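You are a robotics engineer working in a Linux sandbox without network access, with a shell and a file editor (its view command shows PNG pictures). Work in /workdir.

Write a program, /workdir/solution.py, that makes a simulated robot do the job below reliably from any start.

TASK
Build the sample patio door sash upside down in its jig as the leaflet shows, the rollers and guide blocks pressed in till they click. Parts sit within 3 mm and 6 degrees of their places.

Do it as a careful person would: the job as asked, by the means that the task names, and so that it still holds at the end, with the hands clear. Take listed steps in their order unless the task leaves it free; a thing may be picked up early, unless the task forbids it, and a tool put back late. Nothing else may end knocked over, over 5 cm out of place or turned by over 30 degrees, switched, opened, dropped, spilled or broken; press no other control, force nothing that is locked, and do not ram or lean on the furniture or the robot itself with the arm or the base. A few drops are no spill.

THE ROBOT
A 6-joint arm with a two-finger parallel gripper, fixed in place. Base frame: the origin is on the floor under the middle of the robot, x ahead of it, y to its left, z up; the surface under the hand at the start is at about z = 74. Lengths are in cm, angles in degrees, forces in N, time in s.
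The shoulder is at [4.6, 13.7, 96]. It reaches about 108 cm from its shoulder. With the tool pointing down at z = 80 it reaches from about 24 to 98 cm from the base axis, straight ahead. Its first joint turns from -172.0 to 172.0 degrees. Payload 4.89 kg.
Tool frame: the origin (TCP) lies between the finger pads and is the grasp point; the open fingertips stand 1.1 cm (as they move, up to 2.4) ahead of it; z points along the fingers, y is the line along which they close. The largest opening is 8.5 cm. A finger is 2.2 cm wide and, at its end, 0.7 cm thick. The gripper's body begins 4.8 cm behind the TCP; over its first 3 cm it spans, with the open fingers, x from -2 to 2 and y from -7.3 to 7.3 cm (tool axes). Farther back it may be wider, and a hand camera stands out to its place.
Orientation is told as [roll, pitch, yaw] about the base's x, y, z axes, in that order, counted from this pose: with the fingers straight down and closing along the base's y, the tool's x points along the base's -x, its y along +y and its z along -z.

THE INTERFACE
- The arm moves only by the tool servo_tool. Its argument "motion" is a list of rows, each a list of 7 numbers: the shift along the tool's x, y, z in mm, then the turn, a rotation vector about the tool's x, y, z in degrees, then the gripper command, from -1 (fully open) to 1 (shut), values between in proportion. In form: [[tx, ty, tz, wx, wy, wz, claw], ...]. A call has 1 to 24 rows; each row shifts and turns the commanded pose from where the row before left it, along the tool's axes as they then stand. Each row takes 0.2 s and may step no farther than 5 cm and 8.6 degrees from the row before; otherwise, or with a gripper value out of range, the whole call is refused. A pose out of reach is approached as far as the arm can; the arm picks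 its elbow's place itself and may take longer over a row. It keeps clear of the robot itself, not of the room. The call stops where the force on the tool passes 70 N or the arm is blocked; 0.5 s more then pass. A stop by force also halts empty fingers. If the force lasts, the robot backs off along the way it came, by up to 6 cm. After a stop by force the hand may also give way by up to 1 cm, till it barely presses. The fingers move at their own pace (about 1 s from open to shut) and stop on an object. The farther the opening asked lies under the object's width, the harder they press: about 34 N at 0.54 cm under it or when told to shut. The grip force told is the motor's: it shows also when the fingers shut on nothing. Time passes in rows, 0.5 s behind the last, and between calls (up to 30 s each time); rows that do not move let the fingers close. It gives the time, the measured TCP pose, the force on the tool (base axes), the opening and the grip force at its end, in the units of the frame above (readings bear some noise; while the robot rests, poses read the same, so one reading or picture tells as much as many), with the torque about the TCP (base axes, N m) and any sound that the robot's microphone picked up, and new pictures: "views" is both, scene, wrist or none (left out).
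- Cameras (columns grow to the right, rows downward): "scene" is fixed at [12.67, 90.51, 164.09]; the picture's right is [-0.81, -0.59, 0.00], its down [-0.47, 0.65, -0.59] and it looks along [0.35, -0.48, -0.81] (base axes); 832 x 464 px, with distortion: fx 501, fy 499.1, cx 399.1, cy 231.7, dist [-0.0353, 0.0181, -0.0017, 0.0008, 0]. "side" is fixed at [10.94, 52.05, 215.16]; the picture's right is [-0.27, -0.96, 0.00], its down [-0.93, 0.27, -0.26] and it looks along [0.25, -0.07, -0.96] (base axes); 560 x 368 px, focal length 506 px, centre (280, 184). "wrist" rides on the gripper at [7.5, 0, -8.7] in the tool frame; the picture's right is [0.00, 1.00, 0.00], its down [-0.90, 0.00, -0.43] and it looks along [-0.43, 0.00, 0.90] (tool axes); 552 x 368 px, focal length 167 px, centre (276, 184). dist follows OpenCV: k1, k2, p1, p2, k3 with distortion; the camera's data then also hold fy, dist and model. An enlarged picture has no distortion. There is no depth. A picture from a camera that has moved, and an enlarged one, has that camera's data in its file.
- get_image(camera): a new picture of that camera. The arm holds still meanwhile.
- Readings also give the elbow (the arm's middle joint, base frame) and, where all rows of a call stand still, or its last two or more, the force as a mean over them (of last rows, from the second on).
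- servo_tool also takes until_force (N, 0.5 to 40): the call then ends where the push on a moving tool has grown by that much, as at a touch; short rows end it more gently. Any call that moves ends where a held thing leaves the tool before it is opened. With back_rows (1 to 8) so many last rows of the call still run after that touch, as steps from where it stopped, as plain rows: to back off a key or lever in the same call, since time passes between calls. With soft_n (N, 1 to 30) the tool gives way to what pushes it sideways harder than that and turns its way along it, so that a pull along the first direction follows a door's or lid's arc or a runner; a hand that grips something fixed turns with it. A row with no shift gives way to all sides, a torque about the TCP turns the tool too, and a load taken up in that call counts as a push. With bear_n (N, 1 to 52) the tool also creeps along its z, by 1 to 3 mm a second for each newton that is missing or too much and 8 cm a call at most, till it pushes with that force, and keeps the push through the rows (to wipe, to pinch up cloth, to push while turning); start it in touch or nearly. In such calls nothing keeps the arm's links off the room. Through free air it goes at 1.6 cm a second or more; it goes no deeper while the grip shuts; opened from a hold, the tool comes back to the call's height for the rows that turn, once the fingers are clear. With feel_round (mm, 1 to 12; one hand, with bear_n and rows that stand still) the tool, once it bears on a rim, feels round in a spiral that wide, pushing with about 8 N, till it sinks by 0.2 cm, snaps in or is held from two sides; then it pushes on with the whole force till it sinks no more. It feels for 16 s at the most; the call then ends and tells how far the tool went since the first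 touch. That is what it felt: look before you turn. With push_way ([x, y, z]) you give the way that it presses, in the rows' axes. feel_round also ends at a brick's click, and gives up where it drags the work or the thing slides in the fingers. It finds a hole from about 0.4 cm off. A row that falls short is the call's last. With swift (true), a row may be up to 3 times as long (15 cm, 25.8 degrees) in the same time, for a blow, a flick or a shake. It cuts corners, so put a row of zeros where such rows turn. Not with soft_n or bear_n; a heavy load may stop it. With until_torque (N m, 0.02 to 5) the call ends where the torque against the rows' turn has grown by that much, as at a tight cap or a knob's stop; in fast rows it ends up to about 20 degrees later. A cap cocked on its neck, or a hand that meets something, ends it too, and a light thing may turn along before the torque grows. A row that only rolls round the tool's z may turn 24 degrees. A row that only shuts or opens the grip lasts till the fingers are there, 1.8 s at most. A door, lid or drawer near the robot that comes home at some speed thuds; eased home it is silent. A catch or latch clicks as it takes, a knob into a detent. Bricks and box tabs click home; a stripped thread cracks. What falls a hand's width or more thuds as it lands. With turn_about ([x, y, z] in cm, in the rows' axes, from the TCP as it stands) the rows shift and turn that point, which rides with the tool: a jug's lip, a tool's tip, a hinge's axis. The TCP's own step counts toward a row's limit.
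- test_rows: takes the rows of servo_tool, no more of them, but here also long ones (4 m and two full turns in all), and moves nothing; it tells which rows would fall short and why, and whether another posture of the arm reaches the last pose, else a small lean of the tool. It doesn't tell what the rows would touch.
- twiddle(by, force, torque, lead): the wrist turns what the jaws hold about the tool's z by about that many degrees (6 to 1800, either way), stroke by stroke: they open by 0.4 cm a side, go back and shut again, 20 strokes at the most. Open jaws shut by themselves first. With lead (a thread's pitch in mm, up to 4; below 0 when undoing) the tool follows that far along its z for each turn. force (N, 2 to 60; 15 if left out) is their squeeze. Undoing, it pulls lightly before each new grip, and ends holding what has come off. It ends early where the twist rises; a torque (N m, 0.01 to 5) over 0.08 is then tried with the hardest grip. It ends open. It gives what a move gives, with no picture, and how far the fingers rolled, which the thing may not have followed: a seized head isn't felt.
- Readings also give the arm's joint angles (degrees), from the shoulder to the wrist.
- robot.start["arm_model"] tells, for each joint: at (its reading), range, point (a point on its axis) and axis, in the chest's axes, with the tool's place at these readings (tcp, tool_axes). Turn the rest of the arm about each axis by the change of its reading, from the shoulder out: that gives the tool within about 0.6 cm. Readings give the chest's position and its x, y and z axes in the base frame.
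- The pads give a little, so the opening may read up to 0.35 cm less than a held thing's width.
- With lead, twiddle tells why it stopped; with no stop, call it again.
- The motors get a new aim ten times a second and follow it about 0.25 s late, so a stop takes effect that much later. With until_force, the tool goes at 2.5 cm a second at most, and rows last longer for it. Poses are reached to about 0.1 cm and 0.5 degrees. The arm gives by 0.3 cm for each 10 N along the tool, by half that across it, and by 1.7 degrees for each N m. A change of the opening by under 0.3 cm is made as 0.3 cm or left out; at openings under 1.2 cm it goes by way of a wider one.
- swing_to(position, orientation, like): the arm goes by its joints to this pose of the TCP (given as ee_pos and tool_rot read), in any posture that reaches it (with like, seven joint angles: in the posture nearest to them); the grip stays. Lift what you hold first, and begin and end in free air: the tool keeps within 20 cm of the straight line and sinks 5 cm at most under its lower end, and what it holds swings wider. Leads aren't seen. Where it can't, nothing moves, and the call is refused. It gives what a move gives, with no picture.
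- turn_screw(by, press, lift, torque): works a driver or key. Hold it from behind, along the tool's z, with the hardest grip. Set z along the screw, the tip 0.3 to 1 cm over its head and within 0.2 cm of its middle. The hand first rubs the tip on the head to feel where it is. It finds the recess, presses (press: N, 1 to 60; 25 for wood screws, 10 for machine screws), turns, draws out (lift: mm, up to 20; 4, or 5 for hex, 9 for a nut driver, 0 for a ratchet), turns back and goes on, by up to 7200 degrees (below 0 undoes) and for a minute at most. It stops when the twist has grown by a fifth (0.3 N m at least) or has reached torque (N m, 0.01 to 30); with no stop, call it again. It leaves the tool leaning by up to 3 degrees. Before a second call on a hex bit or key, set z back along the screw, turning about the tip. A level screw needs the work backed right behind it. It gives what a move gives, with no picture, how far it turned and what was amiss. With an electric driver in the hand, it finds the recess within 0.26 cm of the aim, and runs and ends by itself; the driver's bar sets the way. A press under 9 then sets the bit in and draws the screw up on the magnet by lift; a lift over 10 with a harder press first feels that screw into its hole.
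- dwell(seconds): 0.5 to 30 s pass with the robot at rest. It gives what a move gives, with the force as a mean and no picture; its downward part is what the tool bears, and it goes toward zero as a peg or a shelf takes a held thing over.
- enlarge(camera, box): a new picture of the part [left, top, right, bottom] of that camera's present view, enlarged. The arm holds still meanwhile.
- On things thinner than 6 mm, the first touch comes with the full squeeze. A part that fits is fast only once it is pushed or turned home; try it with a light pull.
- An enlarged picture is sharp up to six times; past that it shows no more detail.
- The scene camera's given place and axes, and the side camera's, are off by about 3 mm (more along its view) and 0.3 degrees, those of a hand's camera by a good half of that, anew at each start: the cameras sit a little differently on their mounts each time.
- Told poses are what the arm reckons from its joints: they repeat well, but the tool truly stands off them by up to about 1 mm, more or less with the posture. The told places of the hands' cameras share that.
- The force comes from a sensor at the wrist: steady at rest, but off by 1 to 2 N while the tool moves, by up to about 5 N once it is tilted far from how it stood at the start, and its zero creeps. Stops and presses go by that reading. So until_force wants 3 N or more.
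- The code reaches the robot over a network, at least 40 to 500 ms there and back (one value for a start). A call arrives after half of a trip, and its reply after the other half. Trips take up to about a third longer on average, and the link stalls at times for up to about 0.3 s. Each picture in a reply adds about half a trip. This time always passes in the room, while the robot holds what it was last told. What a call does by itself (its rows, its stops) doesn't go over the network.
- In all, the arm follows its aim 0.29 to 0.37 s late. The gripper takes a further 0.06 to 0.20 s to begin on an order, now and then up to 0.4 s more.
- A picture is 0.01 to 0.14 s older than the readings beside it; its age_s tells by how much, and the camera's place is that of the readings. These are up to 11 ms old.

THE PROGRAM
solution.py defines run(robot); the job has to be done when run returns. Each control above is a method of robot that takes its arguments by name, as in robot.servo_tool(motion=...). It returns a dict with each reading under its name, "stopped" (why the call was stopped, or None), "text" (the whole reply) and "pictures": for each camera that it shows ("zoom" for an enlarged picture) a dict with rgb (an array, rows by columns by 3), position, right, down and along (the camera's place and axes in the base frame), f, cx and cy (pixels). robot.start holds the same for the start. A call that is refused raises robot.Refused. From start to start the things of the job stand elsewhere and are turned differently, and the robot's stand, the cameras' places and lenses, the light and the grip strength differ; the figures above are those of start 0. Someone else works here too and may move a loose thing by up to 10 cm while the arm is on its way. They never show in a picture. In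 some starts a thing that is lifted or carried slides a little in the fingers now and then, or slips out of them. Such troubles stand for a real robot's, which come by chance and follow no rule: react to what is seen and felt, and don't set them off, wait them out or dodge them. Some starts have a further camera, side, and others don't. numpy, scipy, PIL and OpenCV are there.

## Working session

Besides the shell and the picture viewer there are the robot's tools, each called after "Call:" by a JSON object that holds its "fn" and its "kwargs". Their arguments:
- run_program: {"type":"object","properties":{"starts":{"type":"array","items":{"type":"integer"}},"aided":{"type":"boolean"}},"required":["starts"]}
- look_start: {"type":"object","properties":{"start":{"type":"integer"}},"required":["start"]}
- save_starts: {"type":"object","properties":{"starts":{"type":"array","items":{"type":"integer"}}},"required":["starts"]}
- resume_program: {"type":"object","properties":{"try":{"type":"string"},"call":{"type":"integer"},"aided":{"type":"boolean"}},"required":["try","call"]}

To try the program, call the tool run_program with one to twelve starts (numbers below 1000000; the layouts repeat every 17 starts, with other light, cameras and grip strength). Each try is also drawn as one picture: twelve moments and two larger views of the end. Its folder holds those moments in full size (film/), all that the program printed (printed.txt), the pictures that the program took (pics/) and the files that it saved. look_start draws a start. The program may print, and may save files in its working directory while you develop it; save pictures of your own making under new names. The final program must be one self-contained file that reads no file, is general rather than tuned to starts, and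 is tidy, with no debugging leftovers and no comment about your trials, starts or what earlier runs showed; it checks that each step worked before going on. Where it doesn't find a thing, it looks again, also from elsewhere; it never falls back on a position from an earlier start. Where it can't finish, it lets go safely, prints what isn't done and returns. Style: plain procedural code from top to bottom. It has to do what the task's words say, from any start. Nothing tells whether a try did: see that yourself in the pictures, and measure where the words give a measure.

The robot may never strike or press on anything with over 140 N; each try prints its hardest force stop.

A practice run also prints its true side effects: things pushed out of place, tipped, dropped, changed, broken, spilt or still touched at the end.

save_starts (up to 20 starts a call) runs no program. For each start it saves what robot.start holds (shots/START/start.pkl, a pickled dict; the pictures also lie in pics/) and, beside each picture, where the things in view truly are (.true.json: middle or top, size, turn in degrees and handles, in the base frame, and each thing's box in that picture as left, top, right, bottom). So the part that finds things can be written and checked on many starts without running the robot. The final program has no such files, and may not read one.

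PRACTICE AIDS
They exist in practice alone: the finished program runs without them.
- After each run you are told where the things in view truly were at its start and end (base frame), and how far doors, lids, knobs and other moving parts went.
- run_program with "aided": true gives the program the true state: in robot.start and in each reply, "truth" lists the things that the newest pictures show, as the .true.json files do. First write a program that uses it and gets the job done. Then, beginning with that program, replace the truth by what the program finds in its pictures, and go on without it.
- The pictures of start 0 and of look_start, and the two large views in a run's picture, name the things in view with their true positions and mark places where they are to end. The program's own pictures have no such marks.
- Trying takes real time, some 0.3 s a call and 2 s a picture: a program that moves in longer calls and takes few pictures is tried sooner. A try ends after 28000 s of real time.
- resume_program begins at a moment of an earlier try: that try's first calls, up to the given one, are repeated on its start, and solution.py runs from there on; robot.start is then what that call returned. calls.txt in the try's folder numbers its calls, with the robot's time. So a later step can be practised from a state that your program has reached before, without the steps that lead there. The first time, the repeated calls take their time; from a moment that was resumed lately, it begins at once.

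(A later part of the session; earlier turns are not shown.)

```bash
cd /workdir && cat src/a_geometry.py src/a_parts.py
```

```text
"""Builds the sample patio door sash upside down in its jig.

Lengths are in cm, angles in degrees. A pose is a 4 x 4 matrix. A box is a pose whose
axes are scaled by the box's half sizes.
"""
import collections
import functools
import itertools
from types import SimpleNamespace as Record

import cv2
import numpy as np
from numpy.linalg import inv, norm
from scipy.ndimage import gaussian_filter1d
from scipy.spatial.transform import Rotation

robot = None
arm = Record()
world = Record()


class Trouble(Exception):
    """A step did not go as planned."""


# ---------------------------------------------------------------- geometry

def frame(position=(0, 0, 0), turn=(0, 0, 0)):
    pose = np.eye(4)
    pose[:3, :3] = cv2.Rodrigues(np.radians(turn))[0]
    pose[:3, 3] = position
    return pose


def turned(x=0, y=0, z=0):
    return frame(turn=(x, y, z))


def raised(pose, height):
    return frame((0, 0, height)) @ pose


def apply(pose, points):
    return np.asarray(points, float) @ pose[:3, :3].T + pose[:3, 3]


def unit(vectors):
    return vectors / np.maximum(norm(vectors, axis=-1, keepdims=True), 1e-9)


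def turn_of(pose):
    return Rotation.from_matrix(pose[:3, :3]).as_rotvec(degrees=True)


def apart(a, b):
    """Distance and angle between two poses."""
    return np.array([norm(a[:3, 3] - b[:3, 3]), norm(turn_of(inv(a) @ b))])


def level(pose, height):
    """A pose stood upright at a height, with the heading of its x."""
    return frame((*pose[:2, 3], height), (0, 0, np.degrees(np.arctan2(pose[1, 0], pose[0, 0]))))


def box(x, y, z):
    low, high = np.array([x, y, z], float).T
    return frame((low + high) / 2) * [*np.abs(high - low) / 2, 1]


def extent(boxes):
    return np.abs(boxes[..., :3, 0]) + np.abs(boxes[..., :3, 1]) + np.abs(boxes[..., :3, 2])


def lowest(boxes):
    return (boxes[..., 2, 3] - extent(boxes)[..., 2]).min(-1)


def clearance(groups, obstacles, enough=4.0):
    """The least gap between each group of boxes and the obstacles, by separating axes."""
    least = np.full(len(groups), float(enough))
    middles, reaches = groups[..., :3, 3].transpose(2, 0, 1), extent(groups).transpose(2, 0, 1) + enough
    lows, highs = middles - reaches, middles + reaches
    for obstacle, half in zip(obstacles, extent(obstacles)):
        low, high = (obstacle[:3, 3] + sign * half for sign in (-1, 1))
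        near = (lows[2] < high[2]) & (lows[1] < high[1]) & (highs[1] > low[1]) & (lows[0] < high[0]) & (highs[0] > low[0])
        group, member = np.nonzero(near & (highs[2] > low[2]))
        if not len(group):
            continue
        size = norm(obstacle[:3, :3], axis=0)
        local = (inv(obstacle / [*size, 1]) @ groups[group, member])[:, :3].transpose(2, 1, 0)
        edges, offset = local[:3], local[3]
        crossed = [np.array([0 * e[0], e[2], -e[1]]) for e in edges] + [np.array([e[2], 0 * e[0], -e[0]]) for e in edges]
        axes = np.array([*np.eye(3)[:, :, None] + 0 * offset, *edges, *crossed, *[np.array([e[1], -e[0], 0 * e[0]]) for e in edges]])
        spans = np.abs(np.einsum('akn,ekn->ean', axes, local))
        lengths = np.sqrt(np.einsum('akn,akn->an', axes, axes))
        gaps = (spans[3] - spans[0] - spans[1] - spans[2] - np.einsum('akn,k->an', np.abs(axes), size) - 1e-6) / (lengths + 1e-12)
        np.minimum.at(least, group, gaps.max(0))
    return least


# ---------------------------------------------------------------- shapes
# A shape has edges (two ends and the normals of the two faces that meet there)
# and convex solids (sets of half spaces) that hide what lies behind them.

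def rectangle(half_x, half_y, x=0):
    return np.array([[half_x, half_y], [-half_x, half_y], [-half_x, -half_y], [half_x, -half_y]]) + [x, 0]


def loft(*levels):
    """The convex solid through outlines that are given as (height, outline) from below."""
    rings = [np.c_[outline, np.full(len(outline), z)] for z, outline in levels]
    sides = [unit(np.cross(np.roll(a, -1, 0) - a, b - a)) for a, b in zip(rings, rings[1:])]
    up = np.tile([0, 0, 1.0], (len(rings[0]), 1))
    faces = [-up, *sides, up]
    edges = [np.stack([r, np.roll(r, -1, 0), faces[i], faces[i + 1]], 1) for i, r in enumerate(rings)]
    edges += [np.stack([a, b, n, np.roll(n, 1, 0)], 1) for a, b, n in zip(rings, rings[1:], sides)]
    normals = np.vstack([*sides, -up[:1], up[:1]])
    return Record(edges=np.vstack(edges), solids=[np.c_[normals, (normals @ np.vstack(rings).T).max(1)]])


def prism(outline, bottom, top):
    return loft((bottom, outline), (top, outline))


def rim(outline, z):
    """The outline of an opening in the face at height z, which looks away from the middle."""
    ring = np.c_[outline, np.full(len(outline), z)]
    normal = np.tile([0, 0, np.sign(z)], (len(ring), 1))
    return Record(edges=np.stack([ring, np.roll(ring, -1, 0), normal, normal], 1), solids=[])


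def join(*shapes):
    return Record(edges=np.vstack([s.edges for s in shapes]), solids=[h for s in shapes for h in s.solids])


def moved(shape, pose):
    edges = shape.edges @ pose[:3, :3].T
    edges[:, :2] += pose[:3, 3]
    return Record(edges=edges, solids=[h * [1, 1, 1, -1] @ inv(pose) * [1, 1, 1, -1] for h in shape.solids])


def solid_of(some_box):
    axes = unit(some_box[:3, :3].T)
    normals = np.vstack([axes, -axes])
    return np.c_[normals, normals @ some_box[:3, 3] + np.tile(norm(some_box[:3, :3], axis=0), 2)]


# ---------------------------------------------------------------- the things of the job
# A part's frame lies in its middle, with z up as it stands in the jig.

HALF_TURN = [turned(z=0), turned(z=180)]
QUARTER_TURNS = [turned(z=90 * k) for k in range(4)]
FACES_UP = [turned(x=90 * k) for k in range(4)] + [turned(y=90), turned(y=-90)]
CUBE_TURNS = [frame(turn=turn) for turn in Rotation.create_group('O').as_rotvec(degrees=True)]
SOCKET = 9.9
ROLLER_POCKET = 5.5
HOLDER_FLOOR = 0.8


def kind_of(name, size, shape, colour, alike, boxes=None, bulk=None, opaque=None):
    """alike are the turns that leave a thing looking the same; bulk is the box that has its colour."""
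    half = np.array(size) / 2
    whole = box(*zip(-half, half))
    return Record(name=name, half=half, shape=shape, colour=colour, alike=alike,
                  boxes=np.array(boxes or [whole]), bulk=whole if bulk is None else bulk, opaque=opaque or boxes or [whole])


def rail_shape(half_height, *openings):
    sockets = [rectangle(0.83, 0.83, x) for x in (-SOCKET, SOCKET)] + [rectangle(8.83, 0.36)]
    grooved = -half_height if openings else half_height
    return join(prism(rectangle(11.5, 1.3), -half_height, half_height),
                *[rim(outline, grooved) for outline in sockets], *[rim(outline, half_height) for outline in openings])


def stile_shape():
    notch = [[1.6, -0.365], [1.1, -0.365], [1.1, 0.365], [1.6, 0.365]]
    shape = join(prism(np.vstack([rectangle(1.6, 1.3), notch]), -6, 6), *[rim(rectangle(0.83, 0.83), z) for z in (-6, 6)])
    shape.solids = prism(rectangle(1.6, 1.3), -6, 6).solids
    return shape


def pane_shape():
    shape = join(prism(rectangle(8.7, 6.7), -0.3, 0.3), *[rim(rectangle(7.9, 5.9), z) for z in (-0.3, 0.3)])
    shape.solids = []
    return moved(shape, turned(x=90))


def roller_shape():
    angles = np.radians(np.arange(0, 360, 15))
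    wheel = prism(1.7 * np.c_[np.cos(angles), np.sin(angles)], -0.36, 0.36)
    wheel.edges = wheel.edges[:2 * len(angles)]
    body = loft((-1.85, rectangle(2.36, 0.56)), (-1.63, rectangle(2.51, 0.71)), (0.54, rectangle(2.51, 0.71)))
    return join(body, moved(wheel, frame((0, 0, 0.15), (90, 0, 0))))


def jig_shape():
    def block(half_x, half_y, x, y):
        return moved(loft((0.8, rectangle(half_x, half_y)), (2.15, rectangle(half_x, half_y)),
                          (2.45, rectangle(half_x - 0.2, half_y - 0.2))), frame((x, y, 0)))
    return join(prism(rectangle(14, 4.45), 0, 0.8), *[block(0.71, 2.7, 12.29 * x, 0) for x in (-1, 1)],
                *[block(2.5, 0.7, 8.835 * x, 2.05 * y) for x in (-1, 1) for y in (-1, 1)])


HEAD_RAIL = kind_of('head rail', (23, 2.6, 3.2), rail_shape(1.6), 'dark', HALF_TURN)
ROLLER_RAIL = kind_of('roller rail', (23, 2.6, 4.4), rail_shape(
    2.2, rectangle(1.83, 0.73), *[rectangle(0.71, 0.71, x) for x in (-SOCKET, SOCKET)],
    *[rectangle(2.53, 0.73, x) for x in (-ROLLER_POCKET, ROLLER_POCKET)]), 'dark', HALF_TURN)
PEG = kind_of('corner peg', (1.6, 1.6, 5), loft(
    (-2.5, rectangle(0.64, 0.64)), (-2.22, rectangle(0.8, 0.8)), (2.22, rectangle(0.8, 0.8)), (2.5, rectangle(0.64, 0.64))),
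    'white', QUARTER_TURNS + [turn @ turned(x=180) for turn in QUARTER_TURNS])
STILE = kind_of('stile', (3.2, 2.6, 12), stile_shape(), 'dark', [turned(), turned(x=180)])
PANE = kind_of('pane', (17.4, 0.6, 13.4), pane_shape(), 'dark', HALF_TURN + [turn @ turned(x=180) for turn in HALF_TURN],
               opaque=[turn @ bar for turn in (turned(), turned(y=180))
                       for bar in (box((-8.7, 8.7), (-0.3, 0.3), (5.9, 6.7)), box((7.9, 8.7), (-0.3, 0.3), (-6.7, 6.7)))])
ROLLER_BOXES = [box((-2.5, 2.5), (-0.7, 0.7), (-1.85, 0.5)), box((-1.5, 1.5), (-0.42, 0.42), (0.5, 1.85))]
ROLLER = kind_of('roller', (5, 1.4, 3.7), roller_shape(), 'silver', HALF_TURN, ROLLER_BOXES, ROLLER_BOXES[0])
GUIDE = kind_of('guide block', (2.2, 2.2, 2.2), join(
    loft((-1.1, rectangle(0.57, 0.57)), (-0.87, rectangle(0.7, 0.7)), (0.08, rectangle(0.7, 0.7))),
    loft((0.08, rectangle(1.1, 1.1)), (0.87, rectangle(1.1, 1.1)), (1.1, rectangle(0.95, 0.95)))), 'dark', QUARTER_TURNS,
    [box((-1.1, 1.1), (-1.1, 1.1), (0.1, 1.1)), box((-0.68, 0.68), (-0.68, 0.68), (-1.1, 0.1))])
SEAL = kind_of('dust seal', (3.6, 1.4, 2.4), join(prism(rectangle(1.67, 0.58), 0.22, 1.13), loft(
    (-1.2, rectangle(1.66, 0.56)), (-0.98, rectangle(1.8, 0.7)), (0.22, rectangle(1.8, 0.7)))), 'grey', HALF_TURN)
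JIG_BOXES = [box((-14, 14), (-4.45, 4.45), (0, 0.8)), box((6.3, 13), (-2.75, 2.75), (0, 2.45)),
             box((-13, -6.3), (-2.75, 2.75), (0, 2.45))]
JIG = kind_of('jig', (28, 8.9, 0), jig_shape(), 'wood', HALF_TURN, JIG_BOXES, JIG_BOXES[0])
HOLDER_BOXES = [box((-7, 7), (-3, 3), (0, 0.8)), box((-6, 6), (-1.8, 1.8), (0, 3))]
HOLDER = kind_of('pane holder', (14, 6, 0), join(prism(rectangle(7, 3), 0, 0.8), *[
    prism(rectangle(6, 0.7) + [0, y], 0.8, 3) for y in (-1.1, 1.1)]), 'wood', HALF_TURN, HOLDER_BOXES, HOLDER_BOXES[0])
LEAFLET = kind_of('leaflet', (0, 42, 0), moved(prism(rectangle(0.1, 21, 0.1), 0, 30.7), turned(y=16)), 'silver', [turned()],
                  [turned(y=16) @ b for b in (box((0, 0.6), (-21, 21), (0, 30.7)), box((0, 12), (-10, 10), (0, 26)))])
STOCK = [(JIG, 1), (HOLDER, 1), (HEAD_RAIL, 1), (ROLLER_RAIL, 1), (PANE, 1), (STILE, 2),
         (PEG, 4), (ROLLER, 2), (GUIDE, 2), (SEAL, 1)]
```

```bash
cd /workdir && cat src/e_grasp.py
```

```text
# ---------------------------------------------------------------- choosing a grip

HOPELESS = 16


def handles_of(kind):
    """The blocks of a part that the pads can pinch, and spots on it to aim them at."""
    if kind is ROLLER:
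        return [kind.bulk, box((-1.2, 1.2), (-0.42, 0.42), (0.5, 1.7))], [(0, 0, z) for z in (-0.7, -0.35, 0, 0.6, 1.2)]
    if kind is GUIDE:
        return [box((-1.1, 1.1), (-1.1, 1.1), (0.1, 0.9)), box((-0.68, 0.68), (-0.68, 0.68), (-1.1, 0.1))], [(0, 0, 0.5)]
    if kind is SEAL:
        return [box((-1.8, 1.8), (-0.7, 0.7), (-1.2, 0)), box((-1.67, 1.67), (-0.57, 0.57), (0, 1))], [(0, 0, -0.6), (0, 0, 0.6)]
    ends = np.array([-1, 1]) * (kind.half[2] - 1)
    if kind is PANE:
        return [kind.bulk], [(x, 0, 0.9 * z) for x in (-6, -3, 0, 3, 6) for z in ends] + [(-7.2, 0, 0), (7.2, 0, 0)]
    if kind in (HEAD_RAIL, ROLLER_RAIL):
        return [kind.bulk], [(x, 0, z) for x in (-3, 0, 3) for z in ends]
    return [kind.bulk], [(0, 0, z) for z in (*ends, *ends / 2, 0)]


def grips_of(kind):
    """The ways to hold a part: tool poses in its frame, with width, middle of the contact and a cost."""
    blocks, spots = handles_of(kind)
    pad = grid(frame((0, 0, -1.8), (90, 0, 0)), 1.1, 1.8, 0.2).reshape(-1, 3)
    grips = []
    for axis, across in enumerate((turned(z=90), turned(), turned(x=90))):
        if kind.half[axis] > 3 or (axis == 2 and kind not in (HEAD_RAIL, ROLLER_RAIL)):
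            continue
        for spot, angle, depth in itertools.product(spots, range(0, 360, 15), (-0.3, 0, 0.3, 0.6, 0.9, 1.2)):
            tips = frame(spot * (1 - np.eye(3)[axis])) @ across @ turned(y=angle) @ frame((0, 0, depth))
            points = apply(tips, pad)
            widths = np.max([(np.abs(np.delete(apply(inv(b), points), axis, 1)) < 1).all(1) * 2 * b[axis, axis] for b in blocks], 0)
            touching = points[widths > max(widths.max() - 0.05, 0)]
            area = 0.04 * len(touching)
            tool = tips @ frame((0, 0, -fingertip(widths.max())))
            if area > 0.7 and clearance((tool @ hand_boxes(widths.max())[:4])[None], kind.boxes)[0] > 1:
                grips += [(tool @ turn, widths.max(), touching.mean(0), 2.5 / area + 0.1 * widths.max()) for turn in HALF_TURN]
    tools, widths, contacts, costs = map(np.array, zip(*grips))
    return Record(tools=tools, widths=widths, contacts=contacts, costs=costs, skews=0 * costs)


def standoff(kind, pose, tool, width):
    """The tool drawn back along its fingers till they are clear of a part."""
    rise = (pose[2, 3] + np.abs(pose[2, :3]) @ kind.half + 2.5) - (tool[..., 2, 3] + fingertip(width) * tool[..., 2, 2])
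    back = tool.copy()
    back[..., :3, 3] -= tool[..., :3, 2] * np.clip(rise / np.maximum(-tool[..., 2, 2], 0.5), 4, 9)[..., None]
    return back


def rough_grips(thing):
    """Grips that only do to shift a part: near the ends of a rail, or turned about the upright against a smaller part's faces."""
    grips = thing.kind.grips
    offsets, yaws = np.array([(x, 0) for x in (0, -6.5, 6.5)] if thing.kind.half[0] > 3 else [(0, a) for a in (0, 15, -15, 30, -30, 45)]).T
    changes = [frame((offset, 0, 0), yaw * thing.pose[2, :3]) for offset, yaw in zip(offsets, yaws)]
    tools = np.concatenate([change @ grips.tools for change in changes])
    contacts = np.concatenate([apply(change, grips.contacts) for change in changes])
    skews = np.repeat(np.abs(yaws), len(grips.tools))
    spans = 2 * extent(inv(tools) @ thing.kind.bulk)[:, 1]
    widths = np.where(skews > 0, np.ceil(2 * spans) / 2, np.tile(grips.widths, len(yaws)))
    costs = np.tile(grips.costs, len(yaws)) + 0.15 * skews + np.where(widths < 7.1, 0, np.inf)
    return Record(tools=tools, widths=widths, contacts=contacts, costs=costs, skews=skews)


def grip_costs(kind, grips, pose, rise, play, things):
    """What speaks against each grip on a part at a pose among things: lean, tight room, leverage and a poor view.

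    rise is how far the part goes straight up from there, play how much wider the fingers open.
    """
    tools = pose @ grips.tools
    lean = np.degrees(np.arccos(np.clip(-tools[:, 2, 2], -1, 1)))
    sight = unit(pose[:3, 3] - (tools @ NOMINAL_MOUNT)[:, :3, 3])
    costs = (lean / 30) ** 1.5 + 1.2 * (1 + sight[:, 2]) + 0.6 * norm((grips.contacts @ pose[:3, :3].T)[:, :2], axis=1)
    tips = tools[:, 2, 3] + fingertip(grips.widths) * tools[:, 2, 2] - 1.1 * np.abs(tools[:, 2, 0])
    costs[(lean > 93) | (tips < world.top + 0.1) | np.isinf(grips.costs)] = np.inf
    tight = np.concatenate([t.pose @ t.kind.boxes for t in things if t.built or t.kind is HOLDER])
    loose = np.concatenate([world.keep_out] + [t.pose @ t.kind.boxes for t in things if not (t.built or t.kind is HOLDER)])
    back = standoff(kind, pose, tools, grips.widths)
    middle = tools.copy()
    middle[:, :3, 3] = (tools + back)[:, :3, 3] / 2
    widths, which = np.unique(grips.widths, return_inverse=True)
    gaps = np.full((2, len(tools)), 1.5)
    for poses, extra in ((tools, 0), (tools, play), (middle, play), (back, play), (frame((0, 0, rise)) @ tools, 0)):
        left = np.nonzero(np.isfinite(costs))[0]
        if not len(left):
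            break
        joints, reached = joints_for(poses[left])
        costs[left] += np.where(reached, 0.02 * np.maximum(35 - joints[:, 2], 0), np.inf)
        joints, left = joints[reached], left[reached]
        boxes = arm_boxes(joints, np.array([hand_boxes(min(w + extra, FULL_OPENING)) for w in widths])[which[left]])
        gaps[:, left] = np.minimum(gaps[:, left], [np.minimum(clearance(boxes, tight, 1.5), lowest(boxes) - world.top),
                                                   clearance(boxes, loose, 1.5)])
        costs[(gaps[0] < 0.13) | (gaps[1] < 0.2)] = np.inf
    return costs + 3 * np.maximum(0.4 - gaps[0], 0) + 2 * (1.5 - gaps[1]) ** 2


def lift_of(thing):
    return 3.0 if thing.kind is PANE else 1.5


def sash_before(kind):
    """The parts of the sash as they will stand when the last part of a kind is fetched."""
    count = max(index for index, step in enumerate(STEPS) if step.kind is kind)
    return [Record(kind=step.kind, pose=world.jig.pose @ step.place, built=True) for step in STEPS[:count]]


def cost_later(kind, pose):
    """What it will cost to take a part at a pose beside the grown sash."""
    things = [t for t in world.things if t.kind in (JIG, HOLDER, LEAFLET)] + sash_before(kind)
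    return min((kind.grips.costs + grip_costs(kind, kind.grips, pose, 1.5, 1.6, things)).min(), HOPELESS)


def free_spots(thing, count):
    """Roomy spots on the bench within easy reach."""
    spots = np.array([frame(p) for p in grid(world.bench, BENCH_DEPTH / 2 - 8, BENCH_WIDTH / 2 - 10, 2).reshape(-1, 3)])
    room = clearance(spots[:, None] @ box((-0.1, 0.1), (-0.1, 0.1), (0, 12)), obstacles(thing), 13)
    worth = room - 0.2 * np.maximum(np.abs(norm(spots[:, :2, 3] - arm.shoulder[:2], axis=1) - 58) - 8, 0)
    worth -= 0.05 * norm(spots[:, :2, 3] - thing.pose[:2, 3], axis=1)
    chosen = []
    for _ in range(count):
        chosen.append(spots[worth.argmax()])
        worth[norm(spots[:, :3, 3] - chosen[-1][:3, 3], axis=1) < 14] = -np.inf
    return chosen


def resting_places(thing, ways=FACES_UP):
    """Poses in which a part can be put down to be taken again: on the bench, or for the pane in its holder."""
    kind, around, places = thing.kind, obstacles(thing), []
    if kind is PANE:
        return [Record(pose=standing(kind, turned(y=90 * k), raised(t.pose, HOLDER_FLOOR) @ turn), rise=4, cost=3 + k % 2, final=False)
                for t in world.things if t.kind is HOLDER for k in range(4) for turn in HALF_TURN]
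    for spot, way, yaw in itertools.product(free_spots(thing, 3), ways, range(0, 360, 30)):
        passed = np.linspace(thing.pose[:3, 3], spot[:3, 3], 12)
        detour = 0.03 * norm(passed[0] - passed[-1]) + 0.5 * (norm(passed - world.jig.pose[:3, 3], axis=1) < 12).sum()
        pose = standing(kind, way, spot @ turned(z=yaw))
        half = np.abs(way[:3, :3]) @ kind.half
        steady = half[:2].min() / half[2] > 0.1 and not on_wheel(kind, pose)
        on_bench = (np.abs(apply(inv(world.bench), pose[:3, 3])) + extent(inv(world.bench) @ pose @ kind.boxes[0]))[0] < BENCH_DEPTH / 2
        if steady and on_bench and clearance((pose @ kind.boxes)[None], around)[0] > 2:
            places.append(Record(pose=pose, rise=1.5, cost=2.5 + detour + 0.4 * half[2] / half[:2].min(), final=False))
    return places


def taking_costs(thing, grips):
    """The cost of taking a part with each grip, and how much wider than the part the fingers then open."""
    wide, narrow = (grip_costs(thing.kind, grips, thing.pose, lift_of(thing), play, others(thing)) + 2 * (2 - play) for play in (2, 1))
    tools = thing.pose @ grips.tools
    costs = grips.costs + np.minimum(wide, narrow) + 0.002 * np.abs(joints_for(tools)[0] - joints_for(arm.aim)[0]).max(1)
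    for failed in world.failed_grips:
        change = np.abs(inv(failed) @ tools)
        costs += 4 * ((change[:, :3, 3].max(1) < 1.5) & (change[:, 1, 1] > 0.9) & (change[:, 2, 2] > 0.9))
    return costs, np.where(wide <= narrow, 2.0, 1.0)


def plans_from(thing, grips, plays, goals, table):
    """The cheapest grips for each goal, from a table of costs."""
    plans = []
    for goal, costs in zip(goals, table):
        for k in np.argsort(costs)[:4]:
            if np.isfinite(costs[k]):
                swing = np.ptp(joints_for(np.array([thing.pose, goal.pose]) @ grips.tools[k])[0], axis=0).max()
                plans.append(Record(thing=thing, goal=goal, cost=costs[k] + 0.002 * swing, tool=grips.tools[k], width=grips.widths[k],
                                    contact=grips.contacts[k], skew=grips.skews[k], play=plays[k]))
    return plans


def direct_plans(thing, goals):
    """Ways to bring a part to one of its goals with one grip."""
    kind, grips = thing.kind, thing.kind.grips
    taking, plays = taking_costs(thing, grips)
    table = [taking + grip_costs(kind, grips, goal.pose, goal.rise, 1.2, others(thing)) + goal.cost for goal in goals]
    return plans_from(thing, grips, plays, goals, table)


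def regrip_plans(thing, goals):
    """Ways to bring a part to a resting place from which a few more grips lead to one of its goals."""
    kind, grips = thing.kind, thing.kind.grips
    taking, plays = taking_costs(thing, grips)
    rests = resting_places(thing)
    if not rests or np.isinf(taking).all():
        return []
    onward = np.min([grip_costs(kind, grips, goal.pose, goal.rise, 1.2, others(thing)) + goal.cost for goal in goals], 0)
    resting = np.array([grip_costs(kind, grips, rest.pose, rest.rise, 1.6, others(thing)) for rest in rests])
    for _ in range(3):
        via = resting + ((resting + grips.costs + onward).min(1) + [rest.cost for rest in rests])[:, None]
        onward = np.minimum(onward, via.min(0))
    return plans_from(thing, grips, plays, rests, taking + via)


def shifting_plans(thing):
    """Ways to bring a part, the same way up, to a roomier spot."""
    if thing.kind is PANE:
        return []
    grips = rough_grips(thing)
    taking, plays = taking_costs(thing, grips)
    best = np.argsort(taking)[:60]
    grips = Record(**{name: values[best] for name, values in vars(grips).items()})
    rests = resting_places(thing, [nearest_way(thing.kind, thing.pose)])
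    rests = [rest for rest in rests if apart(rest.pose, thing.pose)[0] > 5 and np.isfinite(taking[best[0]])]
    table = [taking[best] + grip_costs(thing.kind, grips, rest.pose, rest.rise, 1.6, others(thing)) + rest.cost + cost_later(thing.kind, rest.pose)
             for rest in rests]
    return plans_from(thing, grips, plays[best], rests, table)


def first_with_a_way(plans):
    """The cheapest plan for which the arm has a clear way to the part, and with it to the goal."""
    for plan in sorted(plans, key=lambda plan: plan.cost)[:24]:
        thing, goal = plan.thing, plan.goal
        opened = hand_boxes(min(plan.width + plan.play, FULL_OPENING))
        loaded = np.concatenate([hand_boxes(plan.width), inv(plan.tool) @ thing.kind.boxes])
        if (route(arm.aim, standoff(thing.kind, thing.pose, thing.pose @ plan.tool, plan.width), opened, obstacles())
                and route(raised(thing.pose, lift_of(thing)) @ plan.tool, raised(goal.pose, goal.rise) @ plan.tool, loaded, obstacles(thing))):
            return plan
    return None
```

```bash
cd /workdir && sed -n 1,300p src/f_task.py
```

```text
# ---------------------------------------------------------------- the steps of the leaflet

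def step_of(name, kind, place, bases, depth, yaw=0):
    """place is the part's middle in the jig, bases what it goes into or onto, and depth how far."""
    return Record(name=name, kind=kind, place=frame(place, (0, 0, yaw)), bases=bases, depth=depth, clicks=kind in (ROLLER, GUIDE))


STEPS = [
    step_of('head rail', HEAD_RAIL, (0, 0, 2.4), ['jig'], 1.65),
    step_of('first lower peg', PEG, (-SOCKET, 0, 3.9), ['head rail'], 2.6),
    step_of('second lower peg', PEG, (SOCKET, 0, 3.9), ['head rail'], 2.6),
    step_of('first stile', STILE, (-SOCKET, 0, 10), ['head rail'], 2.4),
    step_of('second stile', STILE, (SOCKET, 0, 10), ['head rail'], 2.4, 180),
    step_of('pane', PANE, (0, 0, 9.9), ['first stile', 'second stile'], 12.8),
    step_of('first upper peg', PEG, (-SOCKET, 0, 15.9), ['first stile'], 2.6),
    step_of('second upper peg', PEG, (SOCKET, 0, 15.9), ['second stile'], 2.6),
    step_of('roller rail', ROLLER_RAIL, (0, 0, 18.2), ['first stile', 'second stile'], 2.4),
    step_of('first roller', ROLLER, (-ROLLER_POCKET, 0, 19.9), ['roller rail'], 2.35),
    step_of('second roller', ROLLER, (ROLLER_POCKET, 0, 19.9), ['roller rail'], 2.35),
    step_of('first guide block', GUIDE, (-SOCKET, 0, 20.3), ['roller rail'], 1.2),
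    step_of('second guide block', GUIDE, (SOCKET, 0, 20.3), ['roller rail'], 1.2),
    step_of('dust seal', SEAL, (0, 0, 20.4), ['roller rail'], 1.2),
]
FITTINGS = {step.name: step for step in STEPS if step.bases == ['roller rail']}
HOVER = 2.0


def goal_of(step):
    """Where a part belongs, going by where the things that take it really stand."""
    bases = [world.built[name] for name in step.bases]
    if len(bases) == 1:
        return bases[0].pose @ inv(bases[0].place) @ step.place
    ends = np.array([base.pose[:3, 3] for base in bases])
    yaw = np.degrees(np.arctan2(*(ends[1] - ends[0])[1::-1]))
    return frame(ends.mean(0) + [0, 0, step.place[2, 3] - bases[0].place[2, 3]], (0, 0, yaw))


def goals_of(step):
    """The goal in all its equal turns; a small part may also be let go when it is short of its seat."""
    shorts = np.arange(0, step.depth - 0.55, 0.3) if step.name in FITTINGS else [0]
    return [Record(pose=raised(goal_of(step), short) @ turn, turn=turn, short=short,
                   rise=step.depth - short + HOVER, cost=1.5 * short, final=True)
            for turn in step.kind.alike for short in shorts]


# ---------------------------------------------------------------- taking and putting down

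def close_ups(thing):
    """Pictures of a part near the fingers, taken at rest. They also tell where the tool is."""
    settle(arm.aim)
    if thing.kind is STILE:
        views = [photo(3, apply(thing.pose, (0, 0, z))) for z in (-5, 5)]
    else:
        views = [photo(3, thing.pose[:3, 3] - [0, 0, 1]) if thing.kind.half[0] < 3 else photo()]
    arm.aim = views[-1].tool
    return views


def identify(thing):
    """Takes a close look at a loose part. Tells whether it lies as was thought."""
    views = close_ups(thing)
    fits = [fit_pose(thing, pose, views, FLAT, (0.5, 0.3, 0.15)) for pose in flips(thing.kind, thing.pose, 0.7)]
    fit = max(fits, key=lambda fit: fit.evidence * (1.15 if fit is fits[0] else 1))
    note('look', thing.kind.name, show(fit.pose), np.array([f.evidence for f in fits]).round(), float(fit.quality), fit.count, 'shift', np.array(apart(fit.pose, thing.pose)), versus(thing, fit.pose))  #DEV
    if fit.quality < (0.45 if thing.kind.half.max() > 3 else 0.38) or fit.count < 10:
        world.things = others(thing)
        raise Trouble(f'the {thing.kind.name} is not where it was')
    as_thought = fit is fits[0] and (apart(fit.pose, thing.pose) < (0.6, 8)).all()
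    thing.pose = fit.pose
    return as_thought


def pick(plan):
    """Takes a part and lifts it. Does not where a close look calls for another plan."""
    thing = plan.thing
    set_opening(plan.width + plan.play)
    travel(standoff(thing.kind, thing.pose, thing.pose @ plan.tool, plan.width))
    if not identify(thing):
        return False
    tool = thing.pose @ plan.tool
    above = standoff(thing.kind, thing.pose, tool, plan.width)
    arrived = settle(above) and move(tool, step=0.5, until_force=8)
    if arrived:
        set_opening(0)
    widest = max(plan.width, 2 * extent(inv(plan.tool) @ thing.kind.bulk)[1])
    if not (arrived and plan.width - 0.35 - 1.6 * (plan.skew > 0) < arm.opening < widest + 0.35):
        world.failed_grips.append(tool)
        set_opening(plan.width + plan.play)
        move(above)
        raise Trouble(f'the fingers did not get {"hold of" if arrived else "through to"} the {thing.kind.name}')
    arm.hold = arm.grip = inv(plan.tool)
    arm.load, arm.contact, arm.down, arm.snapped = thing, apply(arm.grip, plan.contact), -tool[2, :3], False
    if not move(raised(arm.aim, lift_of(thing)), step=0.75):
        raise Trouble(f'the {thing.kind.name} did not come up')
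    return True


def face_view(pane):
    """A picture of the held pane from the fixed camera, in a list, since the hand's camera sees it edge on."""
    base = min((t for t in world.things if t.kind in (JIG, HOLDER)), key=lambda t: apart(t.pose, pane.pose)[0])
    view = scene_photo((pane.pose + base.pose)[:3, 3] / 2 + [0, 0, 2], 38)
    return [view] if calibrate_scene(view, [t for t in others(pane) if apart(t.pose, base.pose)[0] < 16]) else []


def fit_held(views, wide=False):
    """Fits the held part to pictures. It may have slid between the pads, and where it fits badly or wide is set, turned.

    A guide block or the seal shows too little of itself to tell more than its shift to the side.
    """
    load, pivot = arm.load, arm.aim @ frame(arm.contact)
    small = load.kind in (GUIDE, SEAL)

    def fit_from(x, z, angle):
        freedom = (0.05, 0.01, 0, 0, 0, 0) if small else (0.2, 0.04, 0.15, 0.1, 2 if angle else 0.4, 0.3)
        pose = pivot @ frame((x, 0, z), (0, angle, 0)) @ inv(pivot) @ load.pose
        return fit_pose(load, pose, views, freedom, (0.4, 0.25, 0.12, 0.08, 0.05)[small:], pivot)

    near = list(itertools.product((-0.5, 0, 0.5), [0] if small else (0, 0.4, 0.9)))
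    far = [length * arm.down[::2] for length in np.arange(0.9, 1.5 + 2 * (fingertip(arm.opening) - arm.contact[2]), 0.4)]
    fit = fit_from(0, 0, 0)
    for shifts, angles, gain, enough in ((near, [0], 0.06, 0.68 + wide), (far, [0], 0.1, 0.45 + wide),
                                         (near + far, (-12, -5, 5, 12), 0.06, 0.5), (near, range(-90, 91, 6), 0.15, 0)):
        slid = max((fit_from(*shift, angle) for shift in shifts for angle in angles), key=lambda fit: fit.quality * (fit.count > 12))
        note('  alt', float(fit.quality), float(slid.quality), np.array(apart(fit.pose, slid.pose)), versus(load, slid.pose))  #DEV
        fit = slid if slid.quality > fit.quality + gain else fit
        if small or fit.quality > enough:
            break
    change = inv(pivot) @ fit.pose @ inv(load.pose) @ pivot  #DEV
    note('hold', load.kind.name, change[:3, 3], turn_of(change), float(fit.quality), fit.count, versus(load, fit.pose), 'prior', versus(load, load.pose)[:26])  #DEV
    return fit


def measure_hold(wide=False, sag=0):
    """Finds how the part lies in the fingers now, if it hangs lower by sag. Gives the pictures from the hand's camera."""
    load = arm.load
    load.pose = arm.aim @ arm.hold
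    views = close_ups(load)
    faces = face_view(load) if load.kind is PANE else []
    if faces or load.kind is not PANE:
        load.pose = raised(arm.aim @ arm.grip, -sag)
        load.pose = fit_held(views + faces, wide).pose
    arm.hold = inv(arm.aim) @ load.pose
    return views


def release(play=1.2):
    """Opens the fingers, lifts them off whatever they touch and draws them back from the part."""
    thing, width = arm.load, arm.opening
    thing.pose, arm.load = arm.aim @ arm.hold, None
    set_opening(width + play)
    move(raised(arm.aim, 0.6), raised(arm.aim, 0.6), standoff(thing.kind, thing.pose, raised(arm.aim, 0.6), width), step=1)


def put_down(rest, square=True):
    """Sets the held part on the bench. It is measured first if it is held square."""
    thing = arm.load
    travel(raised(rest.pose, rest.rise) @ inv(arm.hold))
    if square:
        measure_hold()
    seat = rest.pose @ inv(arm.hold)
    settle(raised(seat, rest.rise - 0.9))
    move(raised(seat, -0.4), step=0.2, until_force=4)
    release(1.2 if square else 2)
    thing.pose = rest.pose
    identify(thing)


# ---------------------------------------------------------------- fitting a part

TRIALS = [(0, 0, 0), (0, 0, 0), (0.15, 0, 0), (-0.15, 0, 0), (0, 0.15, 0), (0, -0.15, 0), (0, 0, 1), (0, 0, -1),
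          (0.15, 0.15, 0), (-0.15, -0.15, 0), (0.15, -0.15, 0), (-0.15, 0.15, 0)]


def height_over(pose):
    return arm.reply['ee_pos'][2] - pose[2, 3]


def line_up(step, turn, trial, views):
    """Measures what takes the held part, and brings that over its place. Gives the tool's pose at the seat."""
    for base in (world.built[name] for name in step.bases):
        fit = fit_pose(base, base.pose, views, (0.03, 0.03, 0, 0, 0, 0.1), (0.25, 0.12, 0.08))
        note('base', base.kind.name, (fit.pose - base.pose)[:3, 3], apart(fit.pose, base.pose)[1], float(fit.quality), fit.count, versus(base, fit.pose))  #DEV
        if fit.quality > 0.4 and camera_of(views[0])[2, 2] < -0.5:
            base.pose = fit.pose
    seat = goal_of(step) @ frame((*trial[:2], 0), (0, 0, trial[2])) @ turn @ inv(arm.hold)
    if not usable([raised(seat, step.depth - 0.6)], hand_boxes(arm.opening), obstacles(), 0)[0]:
        raise Trouble(f'the {step.name} has slid too far in the fingers')
    move(raised(seat, step.depth + 1.5))
    settle(raised(seat, step.depth + 0.8))
    return seat


def enter(step, seat):
    """Lowers the held part into the mouth of its place. Tells whether it went in."""
    move(raised(seat, step.depth - 0.6), step=0.125, until_force=5)
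    note('ENTRY', step.name, step.depth - height_over(seat))  #DEV
    if step.kind is not PANE or height_over(seat) > step.depth - 0.35:
        return height_over(seat) < step.depth - 0.35
    # A pane that catches by a corner turns between the pads before the wrist feels it.
    move(raised(seat, step.depth - 1.8), step=0.25, until_force=5)
    arm.load.pose = arm.aim @ arm.hold
    faces = face_view(arm.load)
    return not faces or apart(fit_held(faces, wide=True).pose, arm.load.pose)[1] < 3


def insert(step, goal):
    """Leads the held part into its place and lets go of it."""
    travel(raised(goal.pose, goal.rise) @ inv(arm.hold))
    sag = 0
    for count, trial in enumerate(TRIALS):
        seat = line_up(step, goal.turn, trial, measure_hold(count % 2, sag))
        if enter(step, seat):
            move(raised(seat, goal.short or -0.2), step=0.5 if step.depth > 5 else 0.25, until_force=10)
            note('MISS', height_over(seat), 'short', goal.short)  #DEV
            if height_over(seat) < max(min(1.2, step.depth - 0.7), goal.short + 0.25):
                release()
                return
        if step.kind in (GUIDE, SEAL):
            sag = np.clip(sag + height_over(seat) - step.depth, 0, 0.8)
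        move(raised(seat, step.depth + 1.5), step=0.75)
    raise Trouble(f'the {step.name} would not go in')


def hand_over(spot, yaws):
    """The tool with its shut fingertips on a spot on top of the sash, in the yaw and lean that are easiest to get to."""
    axis = unit(np.cross(spot[:3, 3] - arm.shoulder, [0, 0, 1]))
    leans = np.repeat([0, 5, 10, 15], len(yaws))
    tools = np.array([frame(turn=axis * lean) @ spot @ turned(z=yaw) @ POINTING_DOWN for lean, yaw in zip(leans, itertools.cycle(yaws))])
    for tool in tools:
        corners = np.c_[rectangle(1.1, 0.7), np.zeros(4)] @ tool[:3, :3].T
        touching = corners[corners[:, 2] < corners[:, 2].min() + 0.04].mean(0)
        tool[:3, 3] = spot[:3, 3] - fingertip(0) * tool[:3, 2] - touching * [0.7, 0.7, 1]
    swing = np.abs(joints_for(tools)[0] - joints_for(arm.aim)[0]).max(1)
    good = joints_for(tools)[1] & usable(raised(tools, 3.5), hand_boxes(0), obstacles(), 0.3)
    return tools[(swing + 40 * leans + 2000 * ~good).argmin()]


def press(step, thing):
    """Pushes a part home with the shut fingertips, and feels whether it is at its seat."""
    rail = step.kind in (HEAD_RAIL, ROLLER_RAIL)
    set_opening(0)
    for x in (-8.6, 8.6) if rail else (0,):
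        top = hand_over(goal_of(step) @ frame((x, 0, step.kind.half[2])), (90, -90) if rail else (0, 180))
        above = raised(top, max(thing.pose[2, 3] - goal_of(step)[2, 3], 0) + 2)
        travel(above)
        settle(above)
        move(raised(top, -0.6), step=0.2, until_force=7)
        note('PRESS', step.name, 7, height_over(top), show(top))  #DEV
        for force in (20, 32, 40) if step.clicks and -0.4 < height_over(top) < 0.5 else ():
            if not arm.snapped:
                move(raised(top, -2), step=0.15, until_force=force)
                note('PRESS', step.name, force, height_over(top), arm.snapped)  #DEV
        height = height_over(top)
        move(raised(top, max(height, 0) + 2.5))
    if not -0.3 < height < 0.22:
        raise Trouble(f'the {step.name} is not at its seat')
    thing.pose = goal_of(step)


def count_as_built(step, thing):
    """Counts a step as done. A fitting that gave no click is looked at from the side."""
    thing.built, thing.place, world.built[step.name] = True, step.place, thing
    world.things = others(thing) + [thing]
    if step.name in FITTINGS and not (step.clicks and arm.snapped):
        check_fittings()


def side_views(spot):
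    """Two pictures of a spot on the sash from the robot's side, which show how high things stand."""
    views = [look_from(spot + world.bench[:3, :3] @ [-18, side, 12], spot, 0) for side in (-9, 9)]
    return [view for view in views if view]


def fit_in_place(step, thing, views, heights):
    """Fits a part at some heights over its seat, by the edges that an empty place would not show as well."""
    goal = goal_of(step)
    mouth = goal @ box((-13, 13), (-2, 2), (-20, min(step.depth, 2.6) + 0.25 - step.kind.half[2]))
    fit = max((fit_pose(thing, raised(goal, height), views, (0.05, 0.05, 0.1, 0.5, 0.5, 0.5), (0.3, 0.2, 0.12), masks=[mouth])
               for height in heights), key=lambda fit: fit.evidence)
    note('in place?', step.name, (fit.pose - goal)[:3, 3], turn_of(inv(goal) @ fit.pose), float(fit.quality), fit.count, versus(thing, fit.pose))  #DEV
    return fit


def check_fittings():
    """Looks whether the sash stands upright with all that was put into its roller rail at its seat."""
    top = apply(world.built['roller rail'].pose, (0, 0, ROLLER_RAIL.half[2]))
    views = side_views(top)
    if right_sash(views):
        views = side_views(top)
    for name in [name for name in FITTINGS if name in world.built]:
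        thing = world.built[name]
        fit = fit_in_place(FITTINGS[name], thing, views, [0])
        if views and (fit.quality < 0.45 or fit.pose[2, 3] > thing.pose[2, 3] + 0.25):
            world.things = others(world.built.pop(name))
            raise Trouble(f'the {name} is not at its seat')


def finish(step, thing):
```

```bash
cd /workdir && sed -n 300,560p src/f_task.py
```

```text
def finish(step, thing):
    """Sees that a part is in its place, presses it home where that is needed, and counts it as built."""
    thing.pose = goal_of(step)
    views = close_ups(thing)
    fit = max((fit_pose(thing, raised(thing.pose, height), views, (0.05, 0.05, 0.2, 0.5, 0.5, 0.5), (0.3, 0.2, 0.12, 0.08))
               for height in (0, 0.5, 1)), key=lambda fit: fit.quality)
    note('placed', step.name, (fit.pose - thing.pose)[:3, 3], turn_of(inv(thing.pose) @ fit.pose), float(fit.quality), fit.count, versus(thing, fit.pose))  #DEV
    if step.clicks or fit.quality < 0.5 or not same_pose(step.kind, fit.pose, thing.pose, 0.25, 2 if step.kind.half[0] < 3 else 1):
        thing.pose = fit.pose
        press(step, thing)
    else:
        thing.pose = fit_pose(thing, thing.pose, views, (0.05, 0.05, 0, 0, 0, 0.5), (0.3, 0.12, 0.08)).pose
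    count_as_built(step, thing)


def loose_parts():
    return [thing for thing in world.things if not thing.built and thing.kind not in (HOLDER, LEAFLET)]


def shifting_plan(thing):
    """The best way to give a part more room, or None. Each part gets two turns at most."""
    plan = first_with_a_way(shifting_plans(thing)) if thing.shifts < 2 else None
    thing.shifts += plan is not None
    return plan


def plan_for(step):
    """The best next grip for a step. Of several parts it prefers the one that the sash will hem in most."""
    loose = [thing for thing in loose_parts() if thing.kind is step.kind]
    if not loose:
        raise Trouble(f'no {step.kind.name} was found')
    later = [cost_later(thing.kind, thing.pose) * (len(loose) > 1) for thing in loose]
    plans = []
    for planner in (direct_plans, regrip_plans):
        for thing, hemmed in zip(loose, later):
            for plan in planner(thing, goals_of(step)):
                plan.cost += max(later) - hemmed
                plans.append(plan)
        best = first_with_a_way(plans)
        if best and best.cost < HOPELESS:
            break
    parts = loose_parts()
    gaps = clearance(np.array([t.pose @ t.kind.bulk[None] for t in parts]), np.array([t.pose @ t.kind.bulk for t in loose]), 8)
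    for k in np.argsort(gaps)[:(gaps < 8).sum()]:
        best = best or shifting_plan(parts[k])
    if best is None:
        raise Trouble(f'there is no way to take the {step.name}')
    return best


def plan_for_room():
    """A plan to shift a part that could not be taken from where it is once the sash stands, or None."""
    for thing in loose_parts():
        if thing.kind is not STILE and cost_later(thing.kind, thing.pose) == HOPELESS:
            plan = shifting_plan(thing)
            if plan:
                return plan
    return None


def work_on(step):
    """Moves a part on by one grip: to its place, or to where it can be taken better."""
    plan = (step.name == 'first stile' and plan_for_room()) or plan_for(step)
    note('STEP', step.name, plan.thing.kind.name, float(plan.cost), 'pick', show(plan.thing.pose @ plan.tool), 'place', show(plan.goal.pose @ plan.tool), plan.width, plan.skew, plan.goal.final)  #DEV
    if not pick(plan):
        return
    if plan.goal.final:
        insert(step, plan.goal)
        finish(step, plan.thing)
    else:
        put_down(plan.goal, square=not plan.skew)


# ---------------------------------------------------------------- recovering

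SURVEY_SHIFTS = (0, 4, -4)


def search_all(views):
    for kinds in ([HOLDER], [HEAD_RAIL, ROLLER_RAIL, PANE, STILE], [PEG, ROLLER, GUIDE, SEAL]):
        search(kinds, views)
    find_fallen(views)


def survey(shift):
    """Looks over the bench, forgets the loose things that have gone and finds those that are missing."""
    views = survey_views(shift)
    if right_sash(views):
        raise Trouble('the sash had tipped')
    for thing in world.things:
        if not thing.built and thing.kind is not LEAFLET:
            fit = fit_pose(thing, thing.pose, views, FLAT, (0.3, 0.2))
            thing.pose, thing.quality = fit.pose, fit.quality
            if fit.quality < .6: note('   refit', thing.kind.name, float(fit.quality), versus(thing, fit.pose))  #DEV
    world.things = [t for t in world.things if t.built or t.kind is LEAFLET or t.quality > 0.5]
    search_all(views)
    note('survey: missing', [k.name for k, _ in STOCK if missing(k)], [(t.kind.name, versus(t, t.pose)) for t in world.things if off(t)])  #DEV


def right_sash(views):
    """Pushes the sash upright with the fingers if it has tipped against the side of the jig. Tells whether it had."""
    top = world.built.get('roller rail') or world.built.get('pane')
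    if top is None:
        return False
    foot = world.jig.pose @ frame((0, 0, 0.8))
    fits = [fit_pose(top, foot @ turned(x=lean) @ inv(foot) @ top.pose, views, (0, 0.1, 0.1, 3, 0, 0), (0.8, 0.4, 0.2), foot)
            for lean in (0, -5, 5, -10, 10)]
    leaning = max(fits, key=lambda fit: fit.evidence).pose
    note('lean', apart(leaning, top.pose), np.array([f.evidence for f in fits]), versus(top, leaning))  #DEV
    if apart(leaning, top.pose)[1] < 2.5:
        return False
    grip = frame((0, 0, top.kind.half[2]))
    upright = raised(hand_over(top.pose @ grip, (0, 180)), -2.8)
    between = frame(0.6 * ((leaning - top.pose) @ grip)[:3, 3] * [1, 1, 0]) @ upright
    set_opening(FULL_OPENING)
    travel(raised(between, 7))
    if move(between, upright, step=0.5, until_force=10):
        for opening in np.linspace(7, 2 * top.kind.half[1] + 0.4, 5):
            set_opening(opening)
        set_opening(5)
    move(raised(arm.aim, 7))
    return True


def look_in_place(step):
    """Looks whether a part that is not on the bench has got into its place, and if so finishes the step."""
    thing = part_of(step.kind, goal_of(step))
    views = side_views(apply(thing.pose, (0, 0, step.kind.half[2])))
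    fit = fit_in_place(step, thing, views, np.arange(0, min(step.depth, 2.4), 0.4))
    if fit.quality > 0.45:
        thing.pose, arm.snapped = fit.pose, False
        press(step, thing)
        count_as_built(step, thing)


def lay_aside():
    """Puts the held part on the bench, whichever way it can be put down with the grip that it has."""
    thing = arm.load
    move(raised(arm.aim, 3), step=1, until_force=12)
    measure_hold(wide=True)
    for rest in sorted(resting_places(thing), key=lambda rest: rest.cost + (rest.pose @ inv(arm.hold))[2, 2] * 10):
        tool = rest.pose @ inv(arm.hold)
        if (usable([tool], hand_boxes(arm.opening + 1.2), obstacles(), 0.05)[0]
                and route(arm.aim, raised(tool, rest.rise), carried_boxes(), obstacles())):
            return put_down(rest)
    raise Trouble(f'there is no place to put the {thing.kind.name} down')


def lower_and_release():
    move(raised(arm.aim, world.top - lowest(arm.aim @ carried_boxes())), step=0.5, until_force=4)
    release()


def withdraw():
    """Raises the empty hand above all that is on the bench."""
    rise = max(world.top + 24 - arm.aim[2, 3], 4)
    inward = unit((arm.shoulder - arm.aim[:3, 3]) * [1, 1, 0])
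    for shift in ([0, 0, rise], inward * 8 + [0, 0, rise], inward * 16 + [0, 0, rise], [0, 0, 4]):
        if joints_for(frame(shift) @ arm.aim)[1][0] and route(arm.aim, frame(shift) @ arm.aim, carried_boxes(), obstacles()):
            return travel(frame(shift) @ arm.aim)


def recover(step, count):
    if arm.load and count > 4:
        lower_and_release()
    if arm.load:
        lay_aside()
    withdraw()
    survey(SURVEY_SHIFTS[count % 3])
    if missing(step.kind):
        look_in_place(step)


# ---------------------------------------------------------------- the job

def look_around():
    """Finds the bench, the leaflet, the jig and the parts."""
    world.bench = find_bench(world.whole_view)
    unknown = [box((9, 24), (-5, 42), (0, 15)), box((13, 24), (-5, 42), (0, 31)), box((-24, 24), (-42, 42), (0, 15))]
    world.keep_out = np.concatenate([keep_out_around(world.bench), world.bench @ np.array(unknown)])
    for shift in SURVEY_SHIFTS:
        views = survey_views(shift)
        world.things = find_leaflet(views)
        if world.things:
            search([JIG], views)
        if not missing(JIG):
            break
    else:
        raise Trouble('the leaflet and the jig were not found')
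    world.leaflet, world.jig = world.things
    world.built['jig'] = world.jig
    world.jig.built, world.jig.place = True, np.eye(4)
    middle = world.jig.pose[:3, 3]
    calibrate(views + [view for view in (look_from(middle + [0, 0, 28], middle, yaw) for yaw in (-100, -15, 70, 155)) if view])
    world.top = world.bench[2, 3] = world.jig.pose[2, 3]
    world.keep_out = keep_out_around(world.bench)
    search_all(views)
    world.upset = any(missing(kind) for kind, _ in STOCK)


def steps_left():
    return [step for step in STEPS if step.name not in world.built]


def build():
    """Does the steps in their order. After a trouble it looks over the bench again."""
    turns, troubles = collections.Counter(), collections.Counter()
    while steps_left():
        step = steps_left()[0]
        turns[step.name] += 1
        if turns[step.name] > 30 or troubles[step.name] > 7:
            raise Trouble(f'the {step.name} could not be brought to its place')
        try:
            if world.upset:
                recover(step, troubles[step.name] - 1)
                world.upset = False
            else:
                work_on(step)
        except Trouble as trouble:
            print(f'At the {step.name}: {trouble}.')
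            note('TROUBLE', trouble)  #DEV
            troubles[step.name] += 1
            world.upset = True
        dump(step.name + ' built' * (step.name in world.built) + ' upset' * world.upset)  #DEV


def stand_down():
    """Lets go of what is held, on the bench if that can be done, and takes the hand away."""
    for action in (lay_aside, lower_and_release, withdraw):
        try:
            if arm.load or action is withdraw:
                action()
        except (Trouble, robot.Refused) as trouble:
            print('While clearing away:', trouble)


def run(the_robot):
    global robot
    robot = the_robot
    robot = Counted(the_robot)  #DEV
    vars(arm).update(reply=robot.start, claw=-1.0, opening=FULL_OPENING, load=None, snapped=False,
                     mount_error=np.eye(4), shoulder=np.array([6.0, 0, 96]))
    arm.whole_view = view_of(robot.start['pictures']['wrist'], True)
    arm.aim = arm.whole_view.tool
    vars(world).update(top=74.0, scene_error=np.eye(4), things=[], built={}, failed_grips=[], upset=False)
    world.whole_view = view_of(robot.start['pictures']['scene'], False)
    for kind, _ in STOCK[2:]:
        kind.grips = grips_of(kind)
    try:
        look_around()
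        build()
    except (Trouble, robot.Refused) as trouble:
        print('Stopped:', trouble)
    stand_down()
    print('Not done: ' + ', '.join(step.name for step in steps_left()) if steps_left() else 'The sash is built.')
```

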